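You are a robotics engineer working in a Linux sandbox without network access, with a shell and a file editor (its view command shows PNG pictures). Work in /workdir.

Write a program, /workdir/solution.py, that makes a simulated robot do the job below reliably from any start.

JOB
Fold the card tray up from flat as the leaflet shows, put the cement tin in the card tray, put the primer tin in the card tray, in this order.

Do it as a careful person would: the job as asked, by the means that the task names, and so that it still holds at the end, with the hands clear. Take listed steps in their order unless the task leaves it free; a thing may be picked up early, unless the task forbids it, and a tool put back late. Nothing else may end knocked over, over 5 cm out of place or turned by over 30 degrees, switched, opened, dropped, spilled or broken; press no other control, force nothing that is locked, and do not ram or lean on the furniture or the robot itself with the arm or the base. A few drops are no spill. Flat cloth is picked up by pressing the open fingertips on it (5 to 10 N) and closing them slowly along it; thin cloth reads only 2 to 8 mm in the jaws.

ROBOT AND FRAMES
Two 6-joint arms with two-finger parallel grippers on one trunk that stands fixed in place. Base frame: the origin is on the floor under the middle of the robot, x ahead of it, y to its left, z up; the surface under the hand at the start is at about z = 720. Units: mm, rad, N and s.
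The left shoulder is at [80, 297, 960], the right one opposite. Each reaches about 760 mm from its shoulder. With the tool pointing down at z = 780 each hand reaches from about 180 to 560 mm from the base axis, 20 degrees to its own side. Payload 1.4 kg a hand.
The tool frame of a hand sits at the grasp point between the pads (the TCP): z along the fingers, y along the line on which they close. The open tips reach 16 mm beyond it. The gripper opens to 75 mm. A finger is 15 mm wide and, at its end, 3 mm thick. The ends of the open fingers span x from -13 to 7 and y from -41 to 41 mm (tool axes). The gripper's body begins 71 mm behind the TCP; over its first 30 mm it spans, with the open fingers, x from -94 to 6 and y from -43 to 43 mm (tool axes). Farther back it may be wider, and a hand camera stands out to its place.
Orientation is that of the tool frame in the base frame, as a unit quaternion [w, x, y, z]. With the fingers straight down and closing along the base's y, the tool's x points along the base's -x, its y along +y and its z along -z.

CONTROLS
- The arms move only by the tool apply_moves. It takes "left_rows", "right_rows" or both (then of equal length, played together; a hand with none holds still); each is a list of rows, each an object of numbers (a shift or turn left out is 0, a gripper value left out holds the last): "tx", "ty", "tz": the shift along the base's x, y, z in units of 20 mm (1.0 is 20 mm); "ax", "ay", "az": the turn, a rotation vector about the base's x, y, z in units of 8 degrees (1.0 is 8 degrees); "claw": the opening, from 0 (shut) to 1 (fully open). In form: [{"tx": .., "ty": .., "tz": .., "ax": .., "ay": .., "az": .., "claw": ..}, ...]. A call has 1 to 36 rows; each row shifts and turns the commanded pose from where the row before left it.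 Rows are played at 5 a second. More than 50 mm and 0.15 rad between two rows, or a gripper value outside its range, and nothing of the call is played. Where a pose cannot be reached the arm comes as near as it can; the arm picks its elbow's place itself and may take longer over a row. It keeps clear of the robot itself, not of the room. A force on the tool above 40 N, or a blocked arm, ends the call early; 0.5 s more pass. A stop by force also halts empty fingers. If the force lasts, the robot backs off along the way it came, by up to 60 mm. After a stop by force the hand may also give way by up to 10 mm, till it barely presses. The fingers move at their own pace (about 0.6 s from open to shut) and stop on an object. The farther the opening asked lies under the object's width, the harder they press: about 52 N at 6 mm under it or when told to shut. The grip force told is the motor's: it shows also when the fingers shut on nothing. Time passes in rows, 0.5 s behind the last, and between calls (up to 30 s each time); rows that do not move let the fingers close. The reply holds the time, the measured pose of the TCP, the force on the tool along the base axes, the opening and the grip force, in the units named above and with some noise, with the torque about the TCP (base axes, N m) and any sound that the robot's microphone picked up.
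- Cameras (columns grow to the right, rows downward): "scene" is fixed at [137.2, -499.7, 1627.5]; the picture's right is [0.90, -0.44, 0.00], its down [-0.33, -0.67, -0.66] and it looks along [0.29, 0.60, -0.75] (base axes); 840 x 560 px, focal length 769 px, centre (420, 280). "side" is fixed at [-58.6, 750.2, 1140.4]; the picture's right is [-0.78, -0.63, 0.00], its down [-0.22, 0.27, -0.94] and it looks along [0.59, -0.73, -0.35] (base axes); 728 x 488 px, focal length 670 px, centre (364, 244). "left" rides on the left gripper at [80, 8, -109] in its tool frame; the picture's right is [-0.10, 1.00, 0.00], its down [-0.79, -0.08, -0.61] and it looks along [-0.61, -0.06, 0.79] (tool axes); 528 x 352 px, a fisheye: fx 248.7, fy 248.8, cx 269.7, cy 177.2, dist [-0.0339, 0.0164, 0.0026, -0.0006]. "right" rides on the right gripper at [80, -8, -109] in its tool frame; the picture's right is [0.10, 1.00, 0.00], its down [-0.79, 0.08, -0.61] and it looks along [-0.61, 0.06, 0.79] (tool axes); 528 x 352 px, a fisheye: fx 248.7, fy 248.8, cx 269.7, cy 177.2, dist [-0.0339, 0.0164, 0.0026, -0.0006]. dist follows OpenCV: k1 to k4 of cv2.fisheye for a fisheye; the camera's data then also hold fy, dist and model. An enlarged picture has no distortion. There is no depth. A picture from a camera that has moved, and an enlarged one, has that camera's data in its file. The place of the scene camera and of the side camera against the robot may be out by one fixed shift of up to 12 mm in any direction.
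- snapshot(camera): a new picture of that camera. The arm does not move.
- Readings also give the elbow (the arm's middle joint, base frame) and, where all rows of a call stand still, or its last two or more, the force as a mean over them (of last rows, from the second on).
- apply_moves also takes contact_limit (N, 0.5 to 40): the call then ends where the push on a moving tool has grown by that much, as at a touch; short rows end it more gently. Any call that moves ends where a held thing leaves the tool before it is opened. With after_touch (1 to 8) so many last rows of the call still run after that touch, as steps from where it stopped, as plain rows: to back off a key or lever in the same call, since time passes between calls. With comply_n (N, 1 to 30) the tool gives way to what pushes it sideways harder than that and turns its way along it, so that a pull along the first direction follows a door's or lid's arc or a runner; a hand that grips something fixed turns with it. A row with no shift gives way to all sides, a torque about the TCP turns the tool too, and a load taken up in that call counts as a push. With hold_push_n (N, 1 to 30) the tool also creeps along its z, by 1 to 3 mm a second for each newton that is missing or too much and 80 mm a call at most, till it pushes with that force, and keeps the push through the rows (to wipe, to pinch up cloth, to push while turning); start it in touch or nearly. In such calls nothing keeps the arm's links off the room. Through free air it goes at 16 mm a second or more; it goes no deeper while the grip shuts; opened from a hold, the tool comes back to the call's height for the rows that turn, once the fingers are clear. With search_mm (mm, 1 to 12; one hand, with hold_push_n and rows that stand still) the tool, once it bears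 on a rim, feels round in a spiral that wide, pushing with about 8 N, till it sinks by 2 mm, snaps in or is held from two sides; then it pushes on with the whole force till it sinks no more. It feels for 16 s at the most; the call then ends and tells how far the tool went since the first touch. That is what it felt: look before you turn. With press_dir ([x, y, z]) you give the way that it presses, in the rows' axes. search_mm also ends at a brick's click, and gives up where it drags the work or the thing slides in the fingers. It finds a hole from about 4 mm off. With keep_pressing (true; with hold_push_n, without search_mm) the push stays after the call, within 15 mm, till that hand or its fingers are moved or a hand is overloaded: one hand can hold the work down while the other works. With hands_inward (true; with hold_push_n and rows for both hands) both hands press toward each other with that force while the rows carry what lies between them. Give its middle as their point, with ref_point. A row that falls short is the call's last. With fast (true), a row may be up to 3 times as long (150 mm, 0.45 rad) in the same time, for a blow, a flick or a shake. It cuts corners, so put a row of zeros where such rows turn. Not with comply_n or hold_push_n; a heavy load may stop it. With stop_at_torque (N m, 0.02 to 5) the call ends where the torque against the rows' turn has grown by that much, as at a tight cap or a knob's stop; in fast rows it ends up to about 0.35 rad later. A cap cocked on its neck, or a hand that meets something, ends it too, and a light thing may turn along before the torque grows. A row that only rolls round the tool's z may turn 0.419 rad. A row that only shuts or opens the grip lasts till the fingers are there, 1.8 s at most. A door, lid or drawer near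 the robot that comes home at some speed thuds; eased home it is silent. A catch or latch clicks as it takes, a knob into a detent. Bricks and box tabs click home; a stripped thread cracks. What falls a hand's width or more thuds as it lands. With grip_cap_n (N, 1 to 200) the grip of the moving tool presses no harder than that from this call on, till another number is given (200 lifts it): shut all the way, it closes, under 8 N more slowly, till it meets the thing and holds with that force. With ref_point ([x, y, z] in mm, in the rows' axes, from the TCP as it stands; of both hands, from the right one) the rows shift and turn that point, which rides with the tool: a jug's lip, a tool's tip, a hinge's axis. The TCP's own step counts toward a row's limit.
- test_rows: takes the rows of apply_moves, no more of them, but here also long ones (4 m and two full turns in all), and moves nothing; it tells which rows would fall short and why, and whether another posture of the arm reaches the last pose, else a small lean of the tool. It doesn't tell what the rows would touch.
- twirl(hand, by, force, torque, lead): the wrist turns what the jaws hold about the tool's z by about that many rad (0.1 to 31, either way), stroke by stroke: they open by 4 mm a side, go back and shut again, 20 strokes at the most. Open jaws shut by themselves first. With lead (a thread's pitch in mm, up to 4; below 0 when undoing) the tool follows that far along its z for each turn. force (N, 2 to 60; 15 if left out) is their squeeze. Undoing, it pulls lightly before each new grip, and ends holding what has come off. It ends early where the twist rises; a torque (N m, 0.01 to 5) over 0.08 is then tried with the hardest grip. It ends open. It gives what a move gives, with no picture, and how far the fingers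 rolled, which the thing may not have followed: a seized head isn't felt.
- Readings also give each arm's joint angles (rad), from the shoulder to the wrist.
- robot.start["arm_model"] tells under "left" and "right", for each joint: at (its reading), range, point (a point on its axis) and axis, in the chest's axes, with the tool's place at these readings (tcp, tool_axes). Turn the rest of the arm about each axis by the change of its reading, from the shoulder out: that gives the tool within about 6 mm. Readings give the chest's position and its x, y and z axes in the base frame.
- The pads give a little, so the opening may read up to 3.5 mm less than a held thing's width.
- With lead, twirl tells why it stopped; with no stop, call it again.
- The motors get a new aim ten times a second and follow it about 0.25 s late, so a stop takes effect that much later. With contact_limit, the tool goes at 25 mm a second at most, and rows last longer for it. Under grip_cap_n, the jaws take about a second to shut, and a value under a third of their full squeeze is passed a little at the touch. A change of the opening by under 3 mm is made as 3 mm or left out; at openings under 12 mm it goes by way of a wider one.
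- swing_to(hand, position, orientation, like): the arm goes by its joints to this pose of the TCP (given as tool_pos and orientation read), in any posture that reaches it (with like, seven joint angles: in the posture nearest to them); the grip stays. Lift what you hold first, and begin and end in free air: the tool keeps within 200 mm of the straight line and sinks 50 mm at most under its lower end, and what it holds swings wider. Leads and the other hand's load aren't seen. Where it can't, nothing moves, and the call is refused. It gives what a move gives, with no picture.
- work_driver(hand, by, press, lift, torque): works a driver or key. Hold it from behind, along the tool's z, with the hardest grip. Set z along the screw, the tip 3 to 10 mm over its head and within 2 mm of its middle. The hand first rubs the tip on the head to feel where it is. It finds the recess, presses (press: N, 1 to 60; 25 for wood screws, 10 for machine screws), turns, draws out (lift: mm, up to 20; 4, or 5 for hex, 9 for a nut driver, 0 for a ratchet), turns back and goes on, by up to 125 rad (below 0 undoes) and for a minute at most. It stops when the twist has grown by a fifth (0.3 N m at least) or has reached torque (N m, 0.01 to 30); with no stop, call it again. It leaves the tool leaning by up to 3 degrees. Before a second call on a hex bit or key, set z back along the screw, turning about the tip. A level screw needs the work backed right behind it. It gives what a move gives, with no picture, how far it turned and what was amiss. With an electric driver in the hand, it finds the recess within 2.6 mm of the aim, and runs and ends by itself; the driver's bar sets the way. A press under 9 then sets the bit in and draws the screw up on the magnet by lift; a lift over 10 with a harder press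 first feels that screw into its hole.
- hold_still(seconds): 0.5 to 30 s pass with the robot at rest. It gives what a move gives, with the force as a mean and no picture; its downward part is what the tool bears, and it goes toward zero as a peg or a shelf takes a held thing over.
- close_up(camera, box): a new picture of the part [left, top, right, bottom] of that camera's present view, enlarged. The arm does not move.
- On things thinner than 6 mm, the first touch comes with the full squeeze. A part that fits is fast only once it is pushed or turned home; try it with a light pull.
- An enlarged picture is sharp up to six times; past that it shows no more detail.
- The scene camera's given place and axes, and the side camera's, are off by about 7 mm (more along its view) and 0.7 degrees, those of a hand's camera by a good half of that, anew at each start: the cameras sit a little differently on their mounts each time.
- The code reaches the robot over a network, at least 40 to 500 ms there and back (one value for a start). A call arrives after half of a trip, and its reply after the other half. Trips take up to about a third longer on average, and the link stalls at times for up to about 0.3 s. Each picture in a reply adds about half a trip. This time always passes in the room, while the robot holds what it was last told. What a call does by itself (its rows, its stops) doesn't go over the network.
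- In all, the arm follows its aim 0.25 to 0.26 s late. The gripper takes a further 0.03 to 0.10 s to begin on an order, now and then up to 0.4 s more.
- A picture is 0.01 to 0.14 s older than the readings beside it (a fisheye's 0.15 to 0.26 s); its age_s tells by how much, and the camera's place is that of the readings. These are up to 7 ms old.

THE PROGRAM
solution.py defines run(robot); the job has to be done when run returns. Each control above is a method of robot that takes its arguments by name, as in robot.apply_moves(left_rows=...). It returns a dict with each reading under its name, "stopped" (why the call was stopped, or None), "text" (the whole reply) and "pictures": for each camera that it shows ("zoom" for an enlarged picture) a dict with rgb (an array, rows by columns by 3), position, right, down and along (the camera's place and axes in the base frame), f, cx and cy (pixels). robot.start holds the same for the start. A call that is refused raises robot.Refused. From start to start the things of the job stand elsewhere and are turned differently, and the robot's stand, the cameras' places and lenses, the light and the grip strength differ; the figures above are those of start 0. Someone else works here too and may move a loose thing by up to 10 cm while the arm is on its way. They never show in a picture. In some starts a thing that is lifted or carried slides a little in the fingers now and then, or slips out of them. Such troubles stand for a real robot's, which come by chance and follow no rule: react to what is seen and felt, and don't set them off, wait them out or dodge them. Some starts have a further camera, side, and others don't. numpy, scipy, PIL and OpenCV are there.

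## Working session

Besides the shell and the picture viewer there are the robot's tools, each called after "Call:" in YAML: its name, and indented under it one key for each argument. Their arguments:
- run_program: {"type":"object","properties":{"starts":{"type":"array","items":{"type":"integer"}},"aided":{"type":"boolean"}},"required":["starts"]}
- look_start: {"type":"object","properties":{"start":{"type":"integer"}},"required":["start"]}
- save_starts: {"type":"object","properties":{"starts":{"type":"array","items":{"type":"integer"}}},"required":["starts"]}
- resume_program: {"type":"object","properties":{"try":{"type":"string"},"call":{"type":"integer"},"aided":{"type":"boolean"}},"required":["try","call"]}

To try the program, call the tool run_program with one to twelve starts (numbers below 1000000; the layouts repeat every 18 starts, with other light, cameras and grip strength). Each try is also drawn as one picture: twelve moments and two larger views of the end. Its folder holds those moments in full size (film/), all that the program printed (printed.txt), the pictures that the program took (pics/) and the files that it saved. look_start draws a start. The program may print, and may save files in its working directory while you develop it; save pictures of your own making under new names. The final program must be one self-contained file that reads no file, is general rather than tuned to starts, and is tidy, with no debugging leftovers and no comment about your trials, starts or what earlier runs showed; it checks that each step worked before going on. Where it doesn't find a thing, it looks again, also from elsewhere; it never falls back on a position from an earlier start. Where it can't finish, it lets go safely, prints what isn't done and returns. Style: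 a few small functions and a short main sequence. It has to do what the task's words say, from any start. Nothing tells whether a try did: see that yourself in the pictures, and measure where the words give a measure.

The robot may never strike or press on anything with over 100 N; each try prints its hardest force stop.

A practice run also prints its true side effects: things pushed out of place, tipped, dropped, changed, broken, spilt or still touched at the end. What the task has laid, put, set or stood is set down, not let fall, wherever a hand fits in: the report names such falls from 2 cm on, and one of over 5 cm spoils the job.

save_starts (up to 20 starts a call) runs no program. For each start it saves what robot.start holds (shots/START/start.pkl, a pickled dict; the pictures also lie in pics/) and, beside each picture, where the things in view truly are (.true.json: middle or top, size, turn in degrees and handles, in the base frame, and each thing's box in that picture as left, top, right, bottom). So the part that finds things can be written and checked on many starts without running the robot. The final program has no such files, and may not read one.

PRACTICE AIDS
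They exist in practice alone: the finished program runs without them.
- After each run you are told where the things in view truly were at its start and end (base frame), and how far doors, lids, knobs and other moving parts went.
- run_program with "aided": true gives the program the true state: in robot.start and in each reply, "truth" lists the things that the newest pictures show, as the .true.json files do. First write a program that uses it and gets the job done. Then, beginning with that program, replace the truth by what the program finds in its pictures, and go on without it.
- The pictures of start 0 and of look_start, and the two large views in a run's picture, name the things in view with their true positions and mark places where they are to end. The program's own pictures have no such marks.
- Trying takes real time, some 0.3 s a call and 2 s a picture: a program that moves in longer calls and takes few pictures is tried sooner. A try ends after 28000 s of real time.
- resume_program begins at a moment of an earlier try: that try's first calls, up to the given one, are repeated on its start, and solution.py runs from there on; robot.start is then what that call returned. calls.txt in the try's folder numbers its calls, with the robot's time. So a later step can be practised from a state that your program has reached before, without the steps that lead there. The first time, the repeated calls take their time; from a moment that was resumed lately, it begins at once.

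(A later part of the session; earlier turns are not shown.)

View /workdir/dev/t.png

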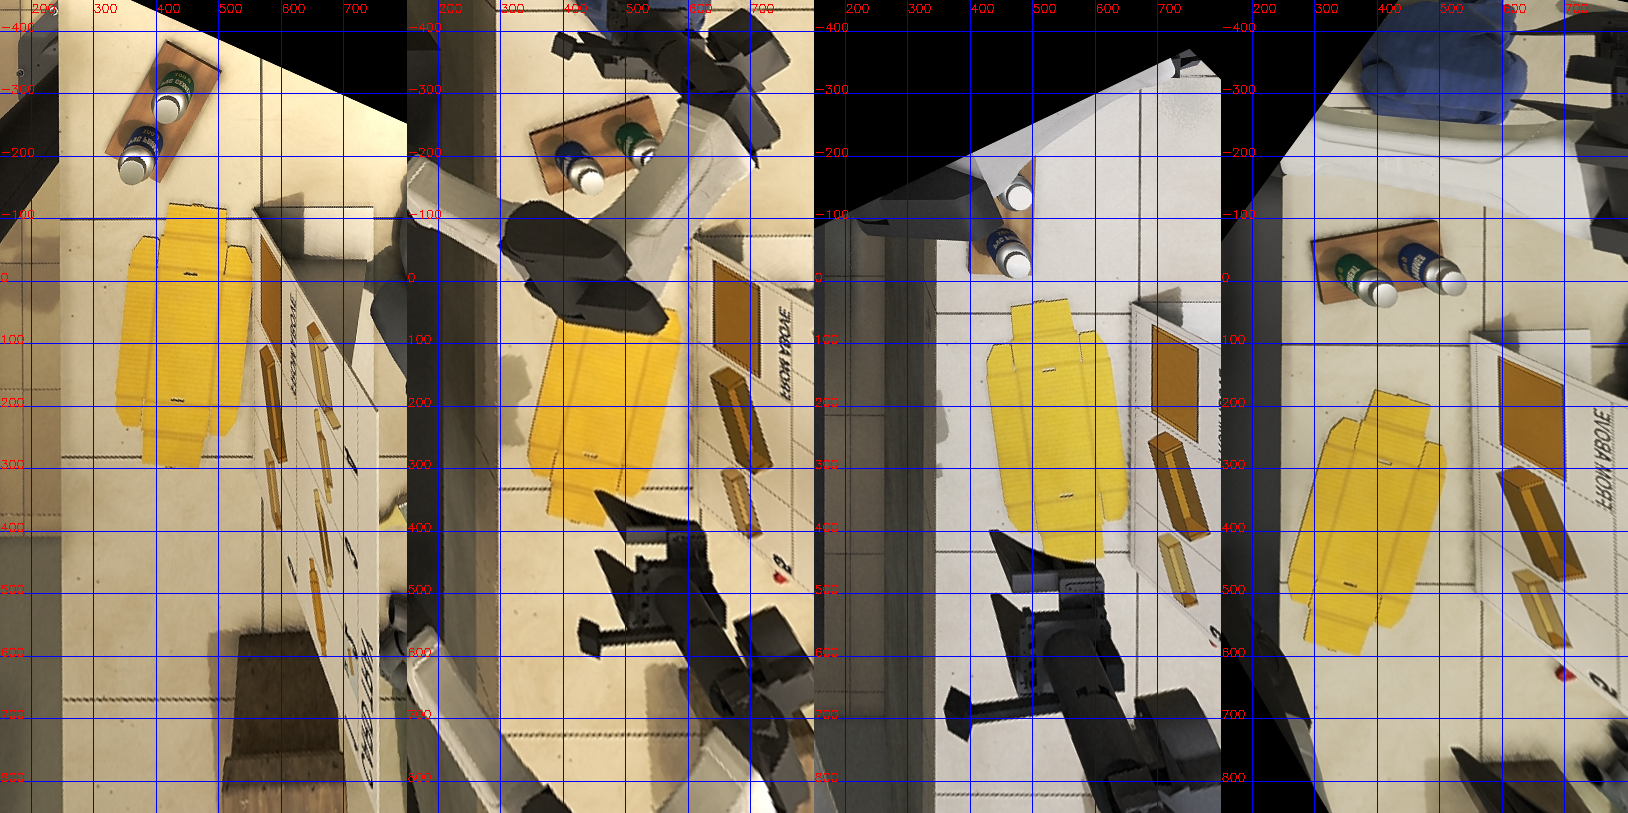

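```bash
cd /workdir; wc -l dev/*.py; cat dev/mk.sh; cat dev/lib.py dev/kin.py
```

```text
   20 dev/e1.py
   17 dev/e2.py
   31 dev/e3.py
   15 dev/e4.py
   23 dev/e5.py
   17 dev/e6.py
   23 dev/e7.py
   23 dev/e8.py
   33 dev/kin.py
   17 dev/lib.py
   70 dev/lib0.py
   13 dev/m.py
   18 dev/overview.py
   28 dev/rect.py
   31 dev/t_fing.py
   18 dev/t_flat.py
   18 dev/t_joint.py
    8 dev/t_joint2.py
   23 dev/t_joint3.py
   17 dev/t_reach.py
   13 dev/t_top.py
  208 dev/vis.py
  173 dev/world.py
  857 total
#!/bin/bash
cd /workdir; cat "$@" > solution.py; python3 -m py_compile solution.py; date
import pickle
import numpy as np
import cv2
from scipy.spatial.transform import Rotation as Rot, Slerp
np.set_printoptions(precision=1, suppress=True, linewidth=200)
DOWN = np.diag([-1.0, 1.0, -1.0])
def rot(axis, deg):
    a = np.asarray(axis, float)
    return Rot.from_rotvec(a / np.linalg.norm(a) * np.radians(deg)).as_matrix()
X, Y, Z = np.eye(3)
def qmat(q):
    return Rot.from_quat([q[1], q[2], q[3], q[0]]).as_matrix()
def rv(R):
    return np.degrees(Rot.from_matrix(R).as_rotvec())
def aim(z, x):
    z = np.asarray(z, float) / np.linalg.norm(z); x = np.asarray(x, float); x = x - z * (x @ z); x /= np.linalg.norm(x)
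    return np.stack([x, np.cross(z, x), z], 1)
class Chain:
    """Forward and inverse kinematics of one arm."""
    def __init__(self, start, hand):
        m = start['arm_model'][hand]
        use = [0, 1, 3, 4, 5, 6]
        chest = np.array(start['chest position'])
        self.use = use
        self.at = np.array(m['at'])[use]
        self.limits = np.array(m['range'])[use]
        self.points = np.array(m['point'])[use] + chest
        self.axes = np.array(m['axis'])[use]
        self.axes /= np.linalg.norm(self.axes, axis=1)[:, None]
        self.tcp = np.array(m['tcp']) + chest
        self.tool = Rot.from_matrix(np.array(m['tool_axes']).T).as_matrix()
    def forward(self, q):
        turns = Rot.from_rotvec(self.axes * (q - self.at)[:, None]).as_matrix()
        R, t, axes, points = np.eye(3), np.zeros(3), [], []
        for turn, axis, point in zip(turns, self.axes, self.points):
            axes.append(R @ axis); points.append(R @ point + t)
            R, t = R @ turn, R @ (point - turn @ point) + t
        return R @ self.tcp + t, R @ self.tool, np.array(axes), np.array(points)
    def inverse(self, p, R, q=None, offset=0.0, margin=0.03):
        if q is None:
            q = self.at.copy()
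        for _ in range(60):
            p0, R0, axes, points = self.forward(q)
            e = np.r_[(p - p0) / 200, Rot.from_matrix(R @ R0.T).as_rotvec()]
            if np.abs(e).max() < 2e-4:
                return q
            J = np.r_[np.cross(axes, p0 - points).T / 200, axes.T]
            dq = np.linalg.solve(J.T @ J + 2e-4 * np.eye(6), J.T @ e)
            q = np.clip(q + dq * min(1, 0.4 / np.abs(dq).max()), self.limits[:, 0] + offset + margin, self.limits[:, 1] + offset - margin)
        return None
```

```bash
cd /workdir; cat dev/vis.py
```

```text
TABLE, CARD = 720.0, 2.5
def pose(R=np.eye(3), p=(0, 0, 0)):
    T = np.eye(4); T[:3, :3] = R; T[:3, 3] = p
    return T
def apply(T, P):
    return np.asarray(P, float) @ T[:3, :3].T + T[:3, 3]
def nudge(x):
    return pose(Rot.from_rotvec(np.radians(x[3:6])).as_matrix(), x[:3])
def about(point, axis, deg):
    R = rot(axis, deg)
    return pose(R, point - R @ point)
def make_panels():
    """name: (parent, point on the hinge, hinge axis, outline, which sides of the outline are cut)"""
    out = {'floor': (None, None, None, [(108.3, -51.5), (108.3, 51.5), (-108.3, 51.5), (-108.3, -51.5)], [])}
    for s in (1, -1):
        out['wall', s] = ('floor', (0, 51.5 * s), s * X, [(104.8, 51.5 * s), (104.8, 99.8 * s), (-104.8, 99.8 * s), (-104.8, 51.5 * s)], [1])
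    for e in (1, -1):
        for s in (1, -1):
            ear = np.array([(104.8, 54.8), (147.5, 54.8), (151.5, 58.6), (151.5, 81.3), (127, 96.2), (104.8, 97.6)]) * (e, s)
            out['ear', e, s] = (('wall', s), (104.8 * e, 0), -e * Y, ear, [0, 1, 2, 3, 4])
        for name, parent, u0, u1, v0, v1, cut in (('outer', 'floor', 108.3, 156.3, 53, 53, [0, 2]),
                                                   ('top', ('outer', e), 156.3, 163, 48.8, 48.4, [0, 2])):
            out[name, e] = (parent, (u0 * e, 0), -e * Y, [(u0 * e, -v0), (u1 * e, -v1), (u1 * e, v1), (u0 * e, v0)], cut)
        inner = np.array([(163, -48.4), (208, -45.8), (208, -10), (211, -8), (211, 8), (208, 10), (208, 45.8), (163, 48.4)]) * (e, 1)
        out['inner', e] = (('top', e), (163 * e, 0), -e * Y, inner, [0, 1, 5, 6])
    return out
PANELS = make_panels()
HINGES = [n for n in PANELS if n != 'floor']
def panel_poses(place, angle, lift=(0, 0, 0)):
    """Pose of each panel; a panel's own frame is that of the flat blank, z = 0 in the middle of the card."""
    T = {'floor': pose(rot(Z, place[2]), (place[0], place[1], TABLE + CARD / 2)) @ nudge(np.r_[0, 0, lift, 0])}
    for n in HINGES:
        parent, point, axis = PANELS[n][:3]
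        T[n] = T[parent] @ about(np.array([*point, 0.0]), axis, angle.get(n, 0.0))
    return T
def make_rim(spacing=4.0):
    rim = {}
    for n, (_, _, _, poly, cut) in PANELS.items():
        poly = np.array(poly, float); pts = []
        for i in cut:
            a, b = poly[i], poly[(i + 1) % len(poly)]
            length = np.linalg.norm(b - a); t = (b - a) / length
            out = np.array([t[1], -t[0]]); out *= np.sign(out @ (a - poly.mean(0)))
            k = max(1, int(length / spacing))
            pts += [[*(a + (b - a) * f), 0, *t, 0, *out, 0] for f in (np.arange(k) + 0.5) / k]
        if pts: rim[n] = np.array(pts).reshape(-1, 3, 3)
    return rim
RIM = make_rim()
class View:
    """A picture with its lens, and the camera's pose in the base frame."""
    def __init__(self, pic):
        self.pic = pic
        self.T = pose(Rot.from_matrix(np.stack([pic['right'], pic['down'], pic['along']], 1)).as_matrix(), pic['position'])
        self.rgb = cv2.GaussianBlur(pic['rgb'].astype(np.float32), (0, 0), 0.7)
        r, g, b = self.rgb.transpose(2, 0, 1)
        self.light = self.rgb.max(2)
        self.chroma = np.minimum(r, g * 1.15) - b
        self.yellow = self.chroma / (self.light + 12)
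    def pixels(self, P, T=None):
        T = self.T if T is None else T
        x, y, z = np.moveaxis((np.asarray(P, float) - T[:3, 3]) @ T[:3, :3], -1, 0)
        pic = self.pic
        if pic.get('model') == 'fisheye':
            r = np.hypot(x, y) + 1e-9
            t = np.arctan2(r, z)
            s = t * np.polyval([*pic['dist'][::-1], 1], t * t) / r
            return np.stack([pic['cx'] + pic['f'] * x * s, pic['cy'] + pic['fy'] * y * s], -1)
        z = np.maximum(z, 1e-3)
        return np.stack([pic['cx'] + pic['f'] * x / z, pic['cy'] + pic['f'] * y / z], -1) - 0.5
    def sample(self, image, uv, outside=0.0):
        uv = np.clip(uv, -9, 9999).astype(np.float32)
        return cv2.remap(image, uv[..., 0], uv[..., 1], cv2.INTER_LINEAR, borderValue=outside)
def edge_search(view, image, uv, normal, reach):
    """Along each normal, where the image falls most steeply: (offset in pixels, size of the fall)."""
    steps = np.arange(-reach - 1.5, reach + 1.6, 0.5)
    line = view.sample(image, uv[:, None] + normal[:, None] * steps[:, None], np.nan)
    fall = np.nan_to_num(line[:, :-4] - line[:, 4:]); steps = steps[2:-2]
    best = (fall * np.exp(-0.5 * (steps / (reach + 1)) ** 2))[:, 1:-1].argmax(1) + 1
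    a, b, c = (fall[np.arange(len(uv)), best + k] for k in (-1, 0, 1))
    return steps[best] + 0.5 * np.clip(0.5 * (a - c) / np.minimum(a - 2 * b + c, -1e-6), -1, 1), b
def unit(v):
    v = np.asarray(v, float)
    return v / (np.linalg.norm(v, axis=-1, keepdims=True) + 1e-12)
def image_normals(view, T, P, tangent, outward):
    uv = view.pixels(P, T)
    t = unit(view.pixels(P + tangent, T) - uv)
    n = np.stack([t[:, 1], -t[:, 0]], 1)
    return uv, n * np.sign(((view.pixels(P + outward, T) - uv) * n).sum(1))[:, None]
def hits(eye, P, poses, skip):
    """For each sight line through P: the nearest other panel's distance, as a share of the distance to P."""
    nearest = np.full(len(P), np.inf)
    for n, T in poses.items():
        if n == skip: continue
        inv = np.linalg.inv(T); o, d = apply(inv, eye), (P - eye) @ inv[:3, :3].T
        s = -o[2] / np.where(np.abs(d[:, 2]) < 1e-9, 1e-9, d[:, 2])
        q = o[:2] + d[:, :2] * s[:, None]
        poly = HULLS[n]
        inside = (q @ poly[:, :2].T + poly[:, 2] < 0.5).all(1) & (s > 0)
        nearest = np.where(inside, np.minimum(nearest, s), nearest)
    return nearest
from scipy.spatial import ConvexHull
HULLS = {n: ConvexHull(np.array(p[3], float)).equations for n, p in PANELS.items()}
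def rim_matches(view, T, poses, reach):
    """Pairs of a visible point of the card's cut rim and the edge that the picture shows for it."""
    eye, found = T[:3, 3], []
    for n, rim in RIM.items():
        R = poses[n][:3, :3]
        local = rim[:, 0] + Z * np.sign((eye - poses[n][:3, 3]) @ R[:, 2]) * CARD / 2
        P, tangent, outward = apply(poses[n], local), rim[:, 1] @ R.T, rim[:, 2] @ R.T
        sight = unit(eye - P); far = np.linalg.norm(eye - P, axis=1); px = far / view.pic['f']
        cut = CARD * (sight * outward).sum(1) / px
        ok = (np.abs(sight @ R[:, 2]) > 0.15) & (hits(eye, P, poses, n) > 1 - 1.5 / far) & ((eye - P) @ T[:3, 2] < -0.3 * far)
        ok &= (cut > 1.5) | np.isinf(hits(eye, P + outward * np.maximum(2.5 * px, 3)[:, None], poses, n))
        if not ok.any(): continue
        uv, normal = image_normals(view, T, P[ok], tangent[ok], outward[ok])
        offset, fall = edge_search(view, view.chroma, uv, normal, reach)
        edge = uv + normal * offset[:, None]
        inner = view.sample(view.yellow, (edge - 2.5 * normal)[None])[0]
        chroma = view.sample(view.chroma, (edge - 2.5 * normal)[None])[0]
        beyond = view.sample(view.light, (edge + normal * (np.maximum(cut[ok], 0) + 3.5)[:, None])[None])[0]
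        good = (inner > 0.4) & (fall > 0.2 * chroma) & (beyond > 0.45 * view.sample(view.light, (edge - 2.5 * normal)[None])[0])
        found.append((n, local[ok][good], edge[good], normal[good], int(ok.sum())))
    return found
def solve(residual, x, sigma, x0, scale, rounds=3):
    """Robust Gauss-Newton with a Gaussian prior (x0, sigma); parameters with sigma 0 stay."""
    free = np.flatnonzero(sigma > 0); x = x.copy()
    for _ in range(rounds):
        r = residual(x)
        J = np.stack([(residual(x + 0.01 * np.eye(len(x))[i]) - r) / 0.01 for i in free], 1)
        w = 1 / (1 + (r / scale) ** 2) / max(scale, 1) ** 2
        H = J.T @ (J * w[:, None]) + np.diag(sigma[free] ** -2.0)
        x[free] -= np.linalg.solve(H, J.T @ (w * r) + (x - x0)[free] / sigma[free] ** 2)
    return x
def fit_card(views, place, angle, place_sigma, angle_sigma, view_sigma, reaches=(12, 8, 5, 3, 2)):
    """Fit the card's place, its hinge angles and the cameras' poses to the edges in the views."""
    x0 = np.r_[place, [angle.get(n, 0.0) for n in HINGES], np.zeros(6 * len(views))]
    sigma = np.r_[place_sigma, [angle_sigma.get(n, 0.0) for n in HINGES], np.ravel(view_sigma)].astype(float)
    k = 3 + len(HINGES)
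    def unpack(x):
        return panel_poses(x[:3], dict(zip(HINGES, x[3:k]))), [v.T @ nudge(d) for v, d in zip(views, x[k:].reshape(-1, 6))]
    x = x0.copy()
    for reach in reaches:
        poses, cams = unpack(x)
        matches = [rim_matches(v, T, poses, reach) for v, T in zip(views, cams)]
        def residual(x):
            poses, cams = unpack(x); out = [np.zeros(1)]
            for v, T, m in zip(views, cams, matches):
                if m:
                    P = np.concatenate([apply(poses[n], local) for n, local, *_ in m])
                    out.append(((v.pixels(P, T) - np.concatenate([a[2] for a in m])) * np.concatenate([a[3] for a in m])).sum(1))
            return np.concatenate(out)
        x = solve(residual, x, sigma, x0, reach / 3, 2)
    r = residual(x)[1:]
    return dict(place=x[:3], angle=dict(zip(HINGES, x[3:k])), cams=unpack(x)[1], good=int((np.abs(r) < 1.2).sum()), rms=float(np.median(np.abs(r))) if len(r) else 9,
                seen=sum(a[4] for m in matches for a in m), matches=matches)
def table_grid(x0, x1, y0, y1, step, z=TABLE + CARD):
    gx, gy = np.meshgrid(np.arange(x0, x1, step), np.arange(y0, y1, step))
    return np.stack([gx, gy, np.full(gx.shape, z)], -1)
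def find_blank(views, step=5.0):
    """Rough place (x, y, turn) of the flat blank, and how well it fits."""
    grid = table_grid(0, 950, -500, 850, step)
    score = np.zeros(grid.shape[:2], np.float32)
    for v in views:
        uv = v.pixels(grid)
        yellow, light = v.sample(v.yellow, uv), v.sample(v.light, uv)
        front = (grid - v.T[:3, 3]) @ v.T[:3, 2] > 0.35 * np.linalg.norm(grid - v.T[:3, 3], axis=-1)
        score += np.where(yellow > 0.45, 1, -1) * (light > 75) * front
    best, half = (-np.inf,), int(235 / step)
    for turn in range(0, 180, 3):
        shape = np.zeros((2 * half + 1,) * 2, np.uint8)
        for p in PANELS.values():
            cv2.fillPoly(shape, [np.round(np.array(p[3]) @ rot(Z, turn)[:2, :2].T / step + half).astype(np.int32)], 1)
        kernel = 2.0 * shape.astype(np.float32) - cv2.dilate(shape, np.ones((7, 7)))
        _, top, _, (i, j) = cv2.minMaxLoc(cv2.filter2D(score, -1, kernel, borderType=cv2.BORDER_CONSTANT))
        best = max(best, (top / np.abs(kernel).sum(), grid[j, i, 0], grid[j, i, 1], turn))
    return np.array(best[1:]), best[0]
def draw(view, T, fit, k=0, scale=2):
    im = cv2.resize(view.pic['rgb'][..., ::-1], None, fx=scale, fy=scale, interpolation=cv2.INTER_CUBIC)
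    poses = fit['poses'] if 'poses' in fit else panel_poses(fit['place'], fit['angle'])
    for n, p in PANELS.items():
        q = np.c_[np.array(p[3], float), np.full(len(p[3]), CARD / 2)]
        q = np.concatenate([np.linspace(a, b, 8) for a, b in zip(q, np.roll(q, -1, 0))])
        cv2.polylines(im, [np.round(np.clip(((view.pixels(apply(poses[n], q), T) + 0.5) * scale - 0.5), -1e4, 1e4) * 8).astype('i4')], True, (255, 0, 0), 1, cv2.LINE_AA, 3)
    if 'matches' in fit:
        for m in fit['matches'][k]:
            for e in m[2]: cv2.circle(im, tuple(np.round((e + 0.5) * scale - 0.5).astype(int).tolist()), 1, (0, 0, 255), -1)
    return im
def finger_outline(opening):
    """Points, tangents and outward directions of the fingers' silhouette, in tool axes."""
    w = opening / 2 + 0.57
    parts = [((6.1, w + 2.9, 13), (6.1, w + 5.0, 0), 6, Y), ((6.1, w + 5.0, 0), (6.1, w + 8.3, -15), 6, Y),
             ((6.1, w + 8.3, -15), (6.1, w + 19.1, -40), 8, Y), ((-9.5, w, 13), (-33, w, -20), 14, -Y),
             ((6.1, w + 0.9, 15.3), (6.1, w + 1.9, 15.3), 4, Z)]
    rows = [np.array([np.add(a, np.subtract(b, a) * f), unit(np.subtract(b, a)), out]) * (1, side, 1)
            for side in (1, -1) for a, b, n, out in parts for f in (np.arange(n) + 0.5) / n]
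    return np.array(rows).transpose(1, 0, 2)
def fit_mount(view, tool, opening):
    """The hand camera's true pose in tool axes, from where it sees the open fingers."""
    mount, x = np.linalg.inv(tool) @ view.T, np.zeros(6)
    P, tangent, outward = finger_outline(opening)
    for reach in (14, 10, 6, 3, 2):
        uv, normal = image_normals(view, mount @ nudge(x), P, tangent, outward)
        offset, fall = edge_search(view, -view.light, uv, normal, reach)
        edge = uv + normal * offset[:, None]
        def residual(x):
            return ((view.pixels(P, mount @ nudge(x)) - edge) * normal).sum(1)[fall > 15]
        x = solve(residual, x, np.array([3, 3, 4.5, 0.2, 0.2, 0.2]), np.zeros(6), reach / 3)
    return mount @ nudge(x), np.mean(np.abs(residual(x)) < 0.8) * np.mean(fall > 15)
```

```bash
cd /workdir; cat dev/world.py; cat dev/e8.py
```

```text
PLACE, LIFT, ANGLES = slice(0, 3), slice(3, 6), slice(6, 18)
ERROR = {'left': slice(18, 27), 'right': slice(27, 36), 'scene': slice(36, 42), 'side': slice(42, 48)}
ARM_SIGMA = np.array([1.0, 1.5, 1.5, 4, 3, 3, 12, 12, 8])
class Hand:
    """One arm. Poses given to it and returned by it are true poses of the fingertips' middle."""
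    def __init__(self, world, name):
        self.world, self.name = world, name
        self.chain = Chain(world.robot.start, name)
        self.mount = None
        self.seen_at = self.joints()
        self.aim = self.read()
    def get(self, key):
        return self.world.reply[f'{self.name}_{key}']
    def joints(self):
        return np.array(self.get('joint angles'))[self.chain.use]
    def read(self):
        return pose(qmat(self.get('orientation')), self.get('tool_pos'))
    def correction(self, q, error):
        p0, R0 = self.chain.forward(q)[:2]
        p, R = self.chain.forward(q + np.radians(error[:6]))[:2]
        return pose(R, p + error[6:]) @ np.linalg.inv(pose(R0, p0))
    def tip(self):
        return self.correction(self.joints(), self.world.x[ERROR[self.name]]) @ self.read() @ TIP
    def reading_for(self, tip, q=None):
        """The pose that the arm reads when its fingertips are truly at tip, and its joint angles there."""
        error = self.world.x[ERROR[self.name]]; offset = np.radians(error[:6])
        T = tip @ np.linalg.inv(TIP)
        q = self.chain.inverse(T[:3, 3] - error[6:], T[:3, :3], (self.joints() if q is None else q) + offset, offset)
        if q is None:
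            return None, None
        p, R = self.chain.forward(q - offset)[:2]
        return pose(R, p), q - offset
    def rows(self, tips, claw=None, step=25, deg=7):
        rows, q = [], None
        for tip in tips:
            T, q = self.reading_for(tip, q)
            if T is None:
                raise Trouble(f'the {self.name} hand cannot reach {tip[:3, 3].round()}')
            shift, turn = T[:3, 3] - self.aim[:3, 3], rv(T[:3, :3] @ self.aim[:3, :3].T)
            n = int(max(1, np.ceil(np.linalg.norm(shift) / step), np.ceil(np.linalg.norm(turn) / deg)))
            rows += [dict(zip(('tx', 'ty', 'tz', 'ax', 'ay', 'az'), (np.r_[shift / 20, turn / 8] / n).tolist())) for _ in range(n)]
            self.aim = T
        if claw is not None:
            rows[0]['claw'] = claw / 75
        return rows
    def play(self, rows, **options):
        for i in range(0, len(rows), 36):
            reply = self.world.call('apply_moves', **{self.name + '_rows': rows[i:i + 36]}, **options)
            if reply['stopped'] or 'out of reach' in reply['text'] or 'hold_push_n' in options:
                self.aim = self.read()
            if reply['stopped'] or 'out of reach' in reply['text']:
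                return False
        return True
    def move(self, *tips, claw=None, step=25, deg=7, rest=0, **options):
        return self.play(self.rows(tips, claw, step, deg) + [{}] * rest, **options)
    def settle(self, tip, tries=3, within=0.8):
        """Go to tip in free air, making up for the sag and friction of the joints."""
        for _ in range(tries):
            want, now = self.reading_for(tip)[0], self.read()
            shift, turn = want[:3, 3] - now[:3, 3], rv(want[:3, :3] @ now[:3, :3].T)
            if np.linalg.norm(shift) < within and np.linalg.norm(turn) < 0.4:
                break
            n = int(max(1, np.ceil(np.linalg.norm(shift) / 10), np.ceil(np.linalg.norm(turn) / 5)))
            self.play([dict(zip(('tx', 'ty', 'tz', 'ax', 'ay', 'az'), (np.r_[shift / 20, turn / 8] / n).tolist()))] * n + [{}])
            self.aim = want
    def press(self, force, rows=10, **options):
        return self.play([{}] * rows, hold_push_n=force, press_dir=[0, 0, -1], **options)
    def grip(self, opening, cap=200, rest=2):
        return self.play([{'claw': opening / 75}] + [{}] * rest, grip_cap_n=cap)
TIP = pose(p=(0, 0, 16))
class Trouble(Exception):
    pass
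class World:
    """What is known of the card and of the errors of the arms and cameras: a mean x and a covariance."""
    def __init__(self, robot):
        self.robot, self.reply = robot, robot.start
        self.x = np.zeros(48)
        self.cov = np.diag(np.r_[30, 30, 10, np.full(15, 0.01), ARM_SIGMA, ARM_SIGMA, [8, 8, 8, 0.5, 0.5, 0.5] * 2] ** 2)
        self.hands = {h: Hand(self, h) for h in ('left', 'right')}
        self.fixed = [c for c in ('scene', 'side') if c in robot.start['pictures']]
        for h, hand in self.hands.items():
            hand.mount, quality = fit_mount(View(robot.start['pictures'][h]), hand.read(), hand.get('opening'))
    def call(self, control, **arguments):
        reply = getattr(self.robot, control)(**arguments)
        if 'left_tool_pos' in reply:
            self.reply = reply
        if reply['stopped']: print('  STOP', reply['stopped'][:150])
        for l in reply['text'].split('\n'):
            if not l.startswith(('time', 'left_', 'right_', 'chest', 'left joints', 'right joints', 'truth', 'stopped')) and control != 'snapshot' and control != 'close_up': print('  NOTE', l[:200])
        if 'truth' in reply and reply['truth']: self.truth = {t['name']: t for t in reply['truth']}
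        return reply
    def frame(self):
        return pose(rot(Z, self.x[2]), (self.x[0], self.x[1], TABLE))
    def poses(self, x=None):
        x = self.x if x is None else x
        return panel_poses(x[PLACE], dict(zip(HINGES, x[ANGLES])), x[LIFT])
    def camera(self, name, view, x):
        if name in self.hands:
            hand = self.hands[name]
            return hand.correction(hand.joints(), x[ERROR[name]]) @ hand.read() @ hand.mount
        return view.T @ nudge(x[ERROR[name]])
    def forget(self, index, sigma, value=None):
        index = np.arange(48)[index]
        if value is not None: self.x[index] = value
        self.cov[index, :] = self.cov[:, index] = 0
        self.cov[index, index] = np.square(sigma)
    def expect(self, hinge, angle, sigma):
        self.forget([6 + HINGES.index(hinge)], sigma, angle)
    def angle(self, hinge):
        return self.x[6 + HINGES.index(hinge)]
    def loosen(self, shift, turn):
        self.cov[PLACE, PLACE] += np.diag(np.square([shift, shift, turn]))
    def update(self, views, reaches=(12, 8, 5, 3, 2)):
        """Fit everything to the card's edges in these views; returns the share of the edges that fit."""
        for name, hand in self.hands.items():
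            if name in views:
                moved = min(1.0, 0.1 + np.linalg.norm(hand.joints() - hand.seen_at))
                self.cov[ERROR[name], ERROR[name]] += np.diag(np.r_[[0.2] * 6, [1.0] * 3] ** 2) * moved
                hand.seen_at = hand.joints()
        x, information = self.x.copy(), np.linalg.inv(self.cov)
        for reach in reaches:
            blocks = {}
            for name, view in views.items():
                found = rim_matches(view, self.camera(name, view, x), self.poses(x), reach)
                if found: blocks[name] = found
            for _ in range(2):
                H, g, errors = information.copy(), information @ (x - self.x), []
                steps = [self.poses(x + 0.01 * np.eye(48)[i]) for i in range(18)]
                now = self.poses(x)
                for name, found in blocks.items():
                    view, T = views[name], self.camera(name, views[name], x)
                    edge, normal = (np.concatenate([m[k] for m in found]) for k in (2, 3))
                    def miss(poses, T):
                        return ((view.pixels(np.concatenate([apply(poses[m[0]], m[1]) for m in found]), T) - edge) * normal).sum(1)
                    r = miss(now, T); J = np.zeros((len(r), 48))
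                    for i in range(18):
                        J[:, i] = (miss(steps[i], T) - r) / 0.01
                    for i in range(48)[ERROR[name]]:
                        J[:, i] = (miss(now, self.camera(name, view, x + 0.01 * np.eye(48)[i])) - r) / 0.01
                    w = 1 / (1 + (r / (reach / 3)) ** 2) / max(reach / 3, 1.2) ** 2
                    H += J.T @ (J * w[:, None]); g += J.T @ (w * r); errors.append(r)
                x = x - np.linalg.solve(H, g)
        self.x, self.cov = x, np.linalg.inv(H)
        self.blocks = blocks
        self.quality = {n: (int((np.abs(r) < 1.2).sum()), sum(m[4] for m in blocks[n])) for n, r in zip(blocks, errors)}
        return self.quality
    def look(self, *cameras, tag=None, **options):
        views = {c: View(self.call('snapshot', camera=c)['pictures'][c]) for c in cameras}
        q = self.update(views, **options)
        if tag:
            for c, v in views.items():
                cv2.imwrite(f'{tag}_{c}.jpg', draw(v, self.camera(c, v, self.x), dict(poses=self.poses(), matches=[self.blocks.get(c, [])]), scale=2 if c in self.hands else 1))
        return q
    def begin(self):
        views = {c: View(p) for c, p in self.robot.start['pictures'].items()}
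        place, score = find_blank([views[c] for c in self.fixed])
        self.x[PLACE] = place
        self.update({c: views[c] for c in self.fixed})
        return self.update({'left': views['left']}, (30, 20, 12, 8, 5, 3, 2))
def zoom(w, cam, P, half, name):
    v = View(w.robot.start['pictures'][cam]); T = w.camera(cam, v, w.x)
    c = v.pixels(P, T); s = half * v.pic['f'] / np.linalg.norm(np.asarray(P) - T[:3, 3]); H, W = v.light.shape
    r = w.call('close_up', camera=cam, box=[float(max(0, c[0] - 1.5 * s)), float(max(0, c[1] - s)), float(min(W, c[0] + 1.5 * s)), float(min(H, c[1] + s))])
    cv2.imwrite(name + '.jpg', r['pictures']['zoom']['rgb'][..., ::-1])
def report(w, tag, *hands):
    T = getattr(w, 'truth', {})
    s = ' '.join(''.join(a[0] for a in n.split()[2:]) + '=%d' % t['now'] for n, t in sorted(T.items()) if 'now' in t and abs(t['now']) > 0.6)
    t = T.get('card tray', {})
    line = f"{tag} {t.get('centre')} {t.get('yaw')} t{t.get('tilt')} {s}"
    for h in hands:
        tip = np.linalg.inv(w.frame()) @ h.tip()
        line += f" | {h.name[0]} {tip[:3, 3]} z{(tip[:3, 2] * 57.3).round()} F{np.array(h.get('wrist_force')).round()} o{h.get('opening')}"
    print(line)
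def run(robot):
    w = World(robot); w.begin(); L = w.hands['left']
    F = lambda u, v, h, R: w.frame() @ pose(R, (u, v, h))
    R0 = aim(-Z, -X); W = ('wall', 1)
    def see(tag):
        zoom(w, 'side', apply(w.frame(), (0, 60, 20)), 70, tag); report(w, tag, L)
    L.move(F(0, 80, 120, R0), rest=2); w.look('left')
    guess = 0
    for k, (push, cap, top) in enumerate(((25, 20, 32), (15, 10, 30))):
        L.move(F(0, 69, 50, R0), claw=75, rest=2); w.loosen(5, 2); w.expect(W, guess, 10); w.look('left', tag='b'); print('wall', w.angle(W))
        L.settle(F(0, 69, 8, rot(X, -2) @ R0))
        L.press(push); report(w, 'pressed', L)
        L.grip(30, cap=cap, rest=4); print(L.get('gripper_force')); see('c%d' % k)
        start = L.tip(); o = L.get('opening')
        pivot = start[:3, 3] - w.frame()[:3, 1] * o / 2
        for part in np.array_split(np.arange(4, top + 1, 4), 3):
            L.move(*[about(pivot, w.frame()[:3, 0], a) @ start for a in part], hold_push_n=push, press_dir=[0, 0, -1]); see('d%d_%d' % (k, part[-1]))
        L.move(pose(p=(0, 0, 12)) @ L.tip(), claw=75); see('f%d' % k)
        guess = w.truth['card tray front wall']['now']
    L.move(F(0, 72, 60, R0), claw=75, rest=2); w.loosen(5, 2); w.expect(W, guess, 10); w.look('left', tag='b'); print('wall', w.angle(W))
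    L.settle(F(0, 66, 8, R0)); L.press(6)
    for o in (55, 40, 25, 10, 0):
        L.grip(o, cap=15, rest=3); see('g%d' % o)
```

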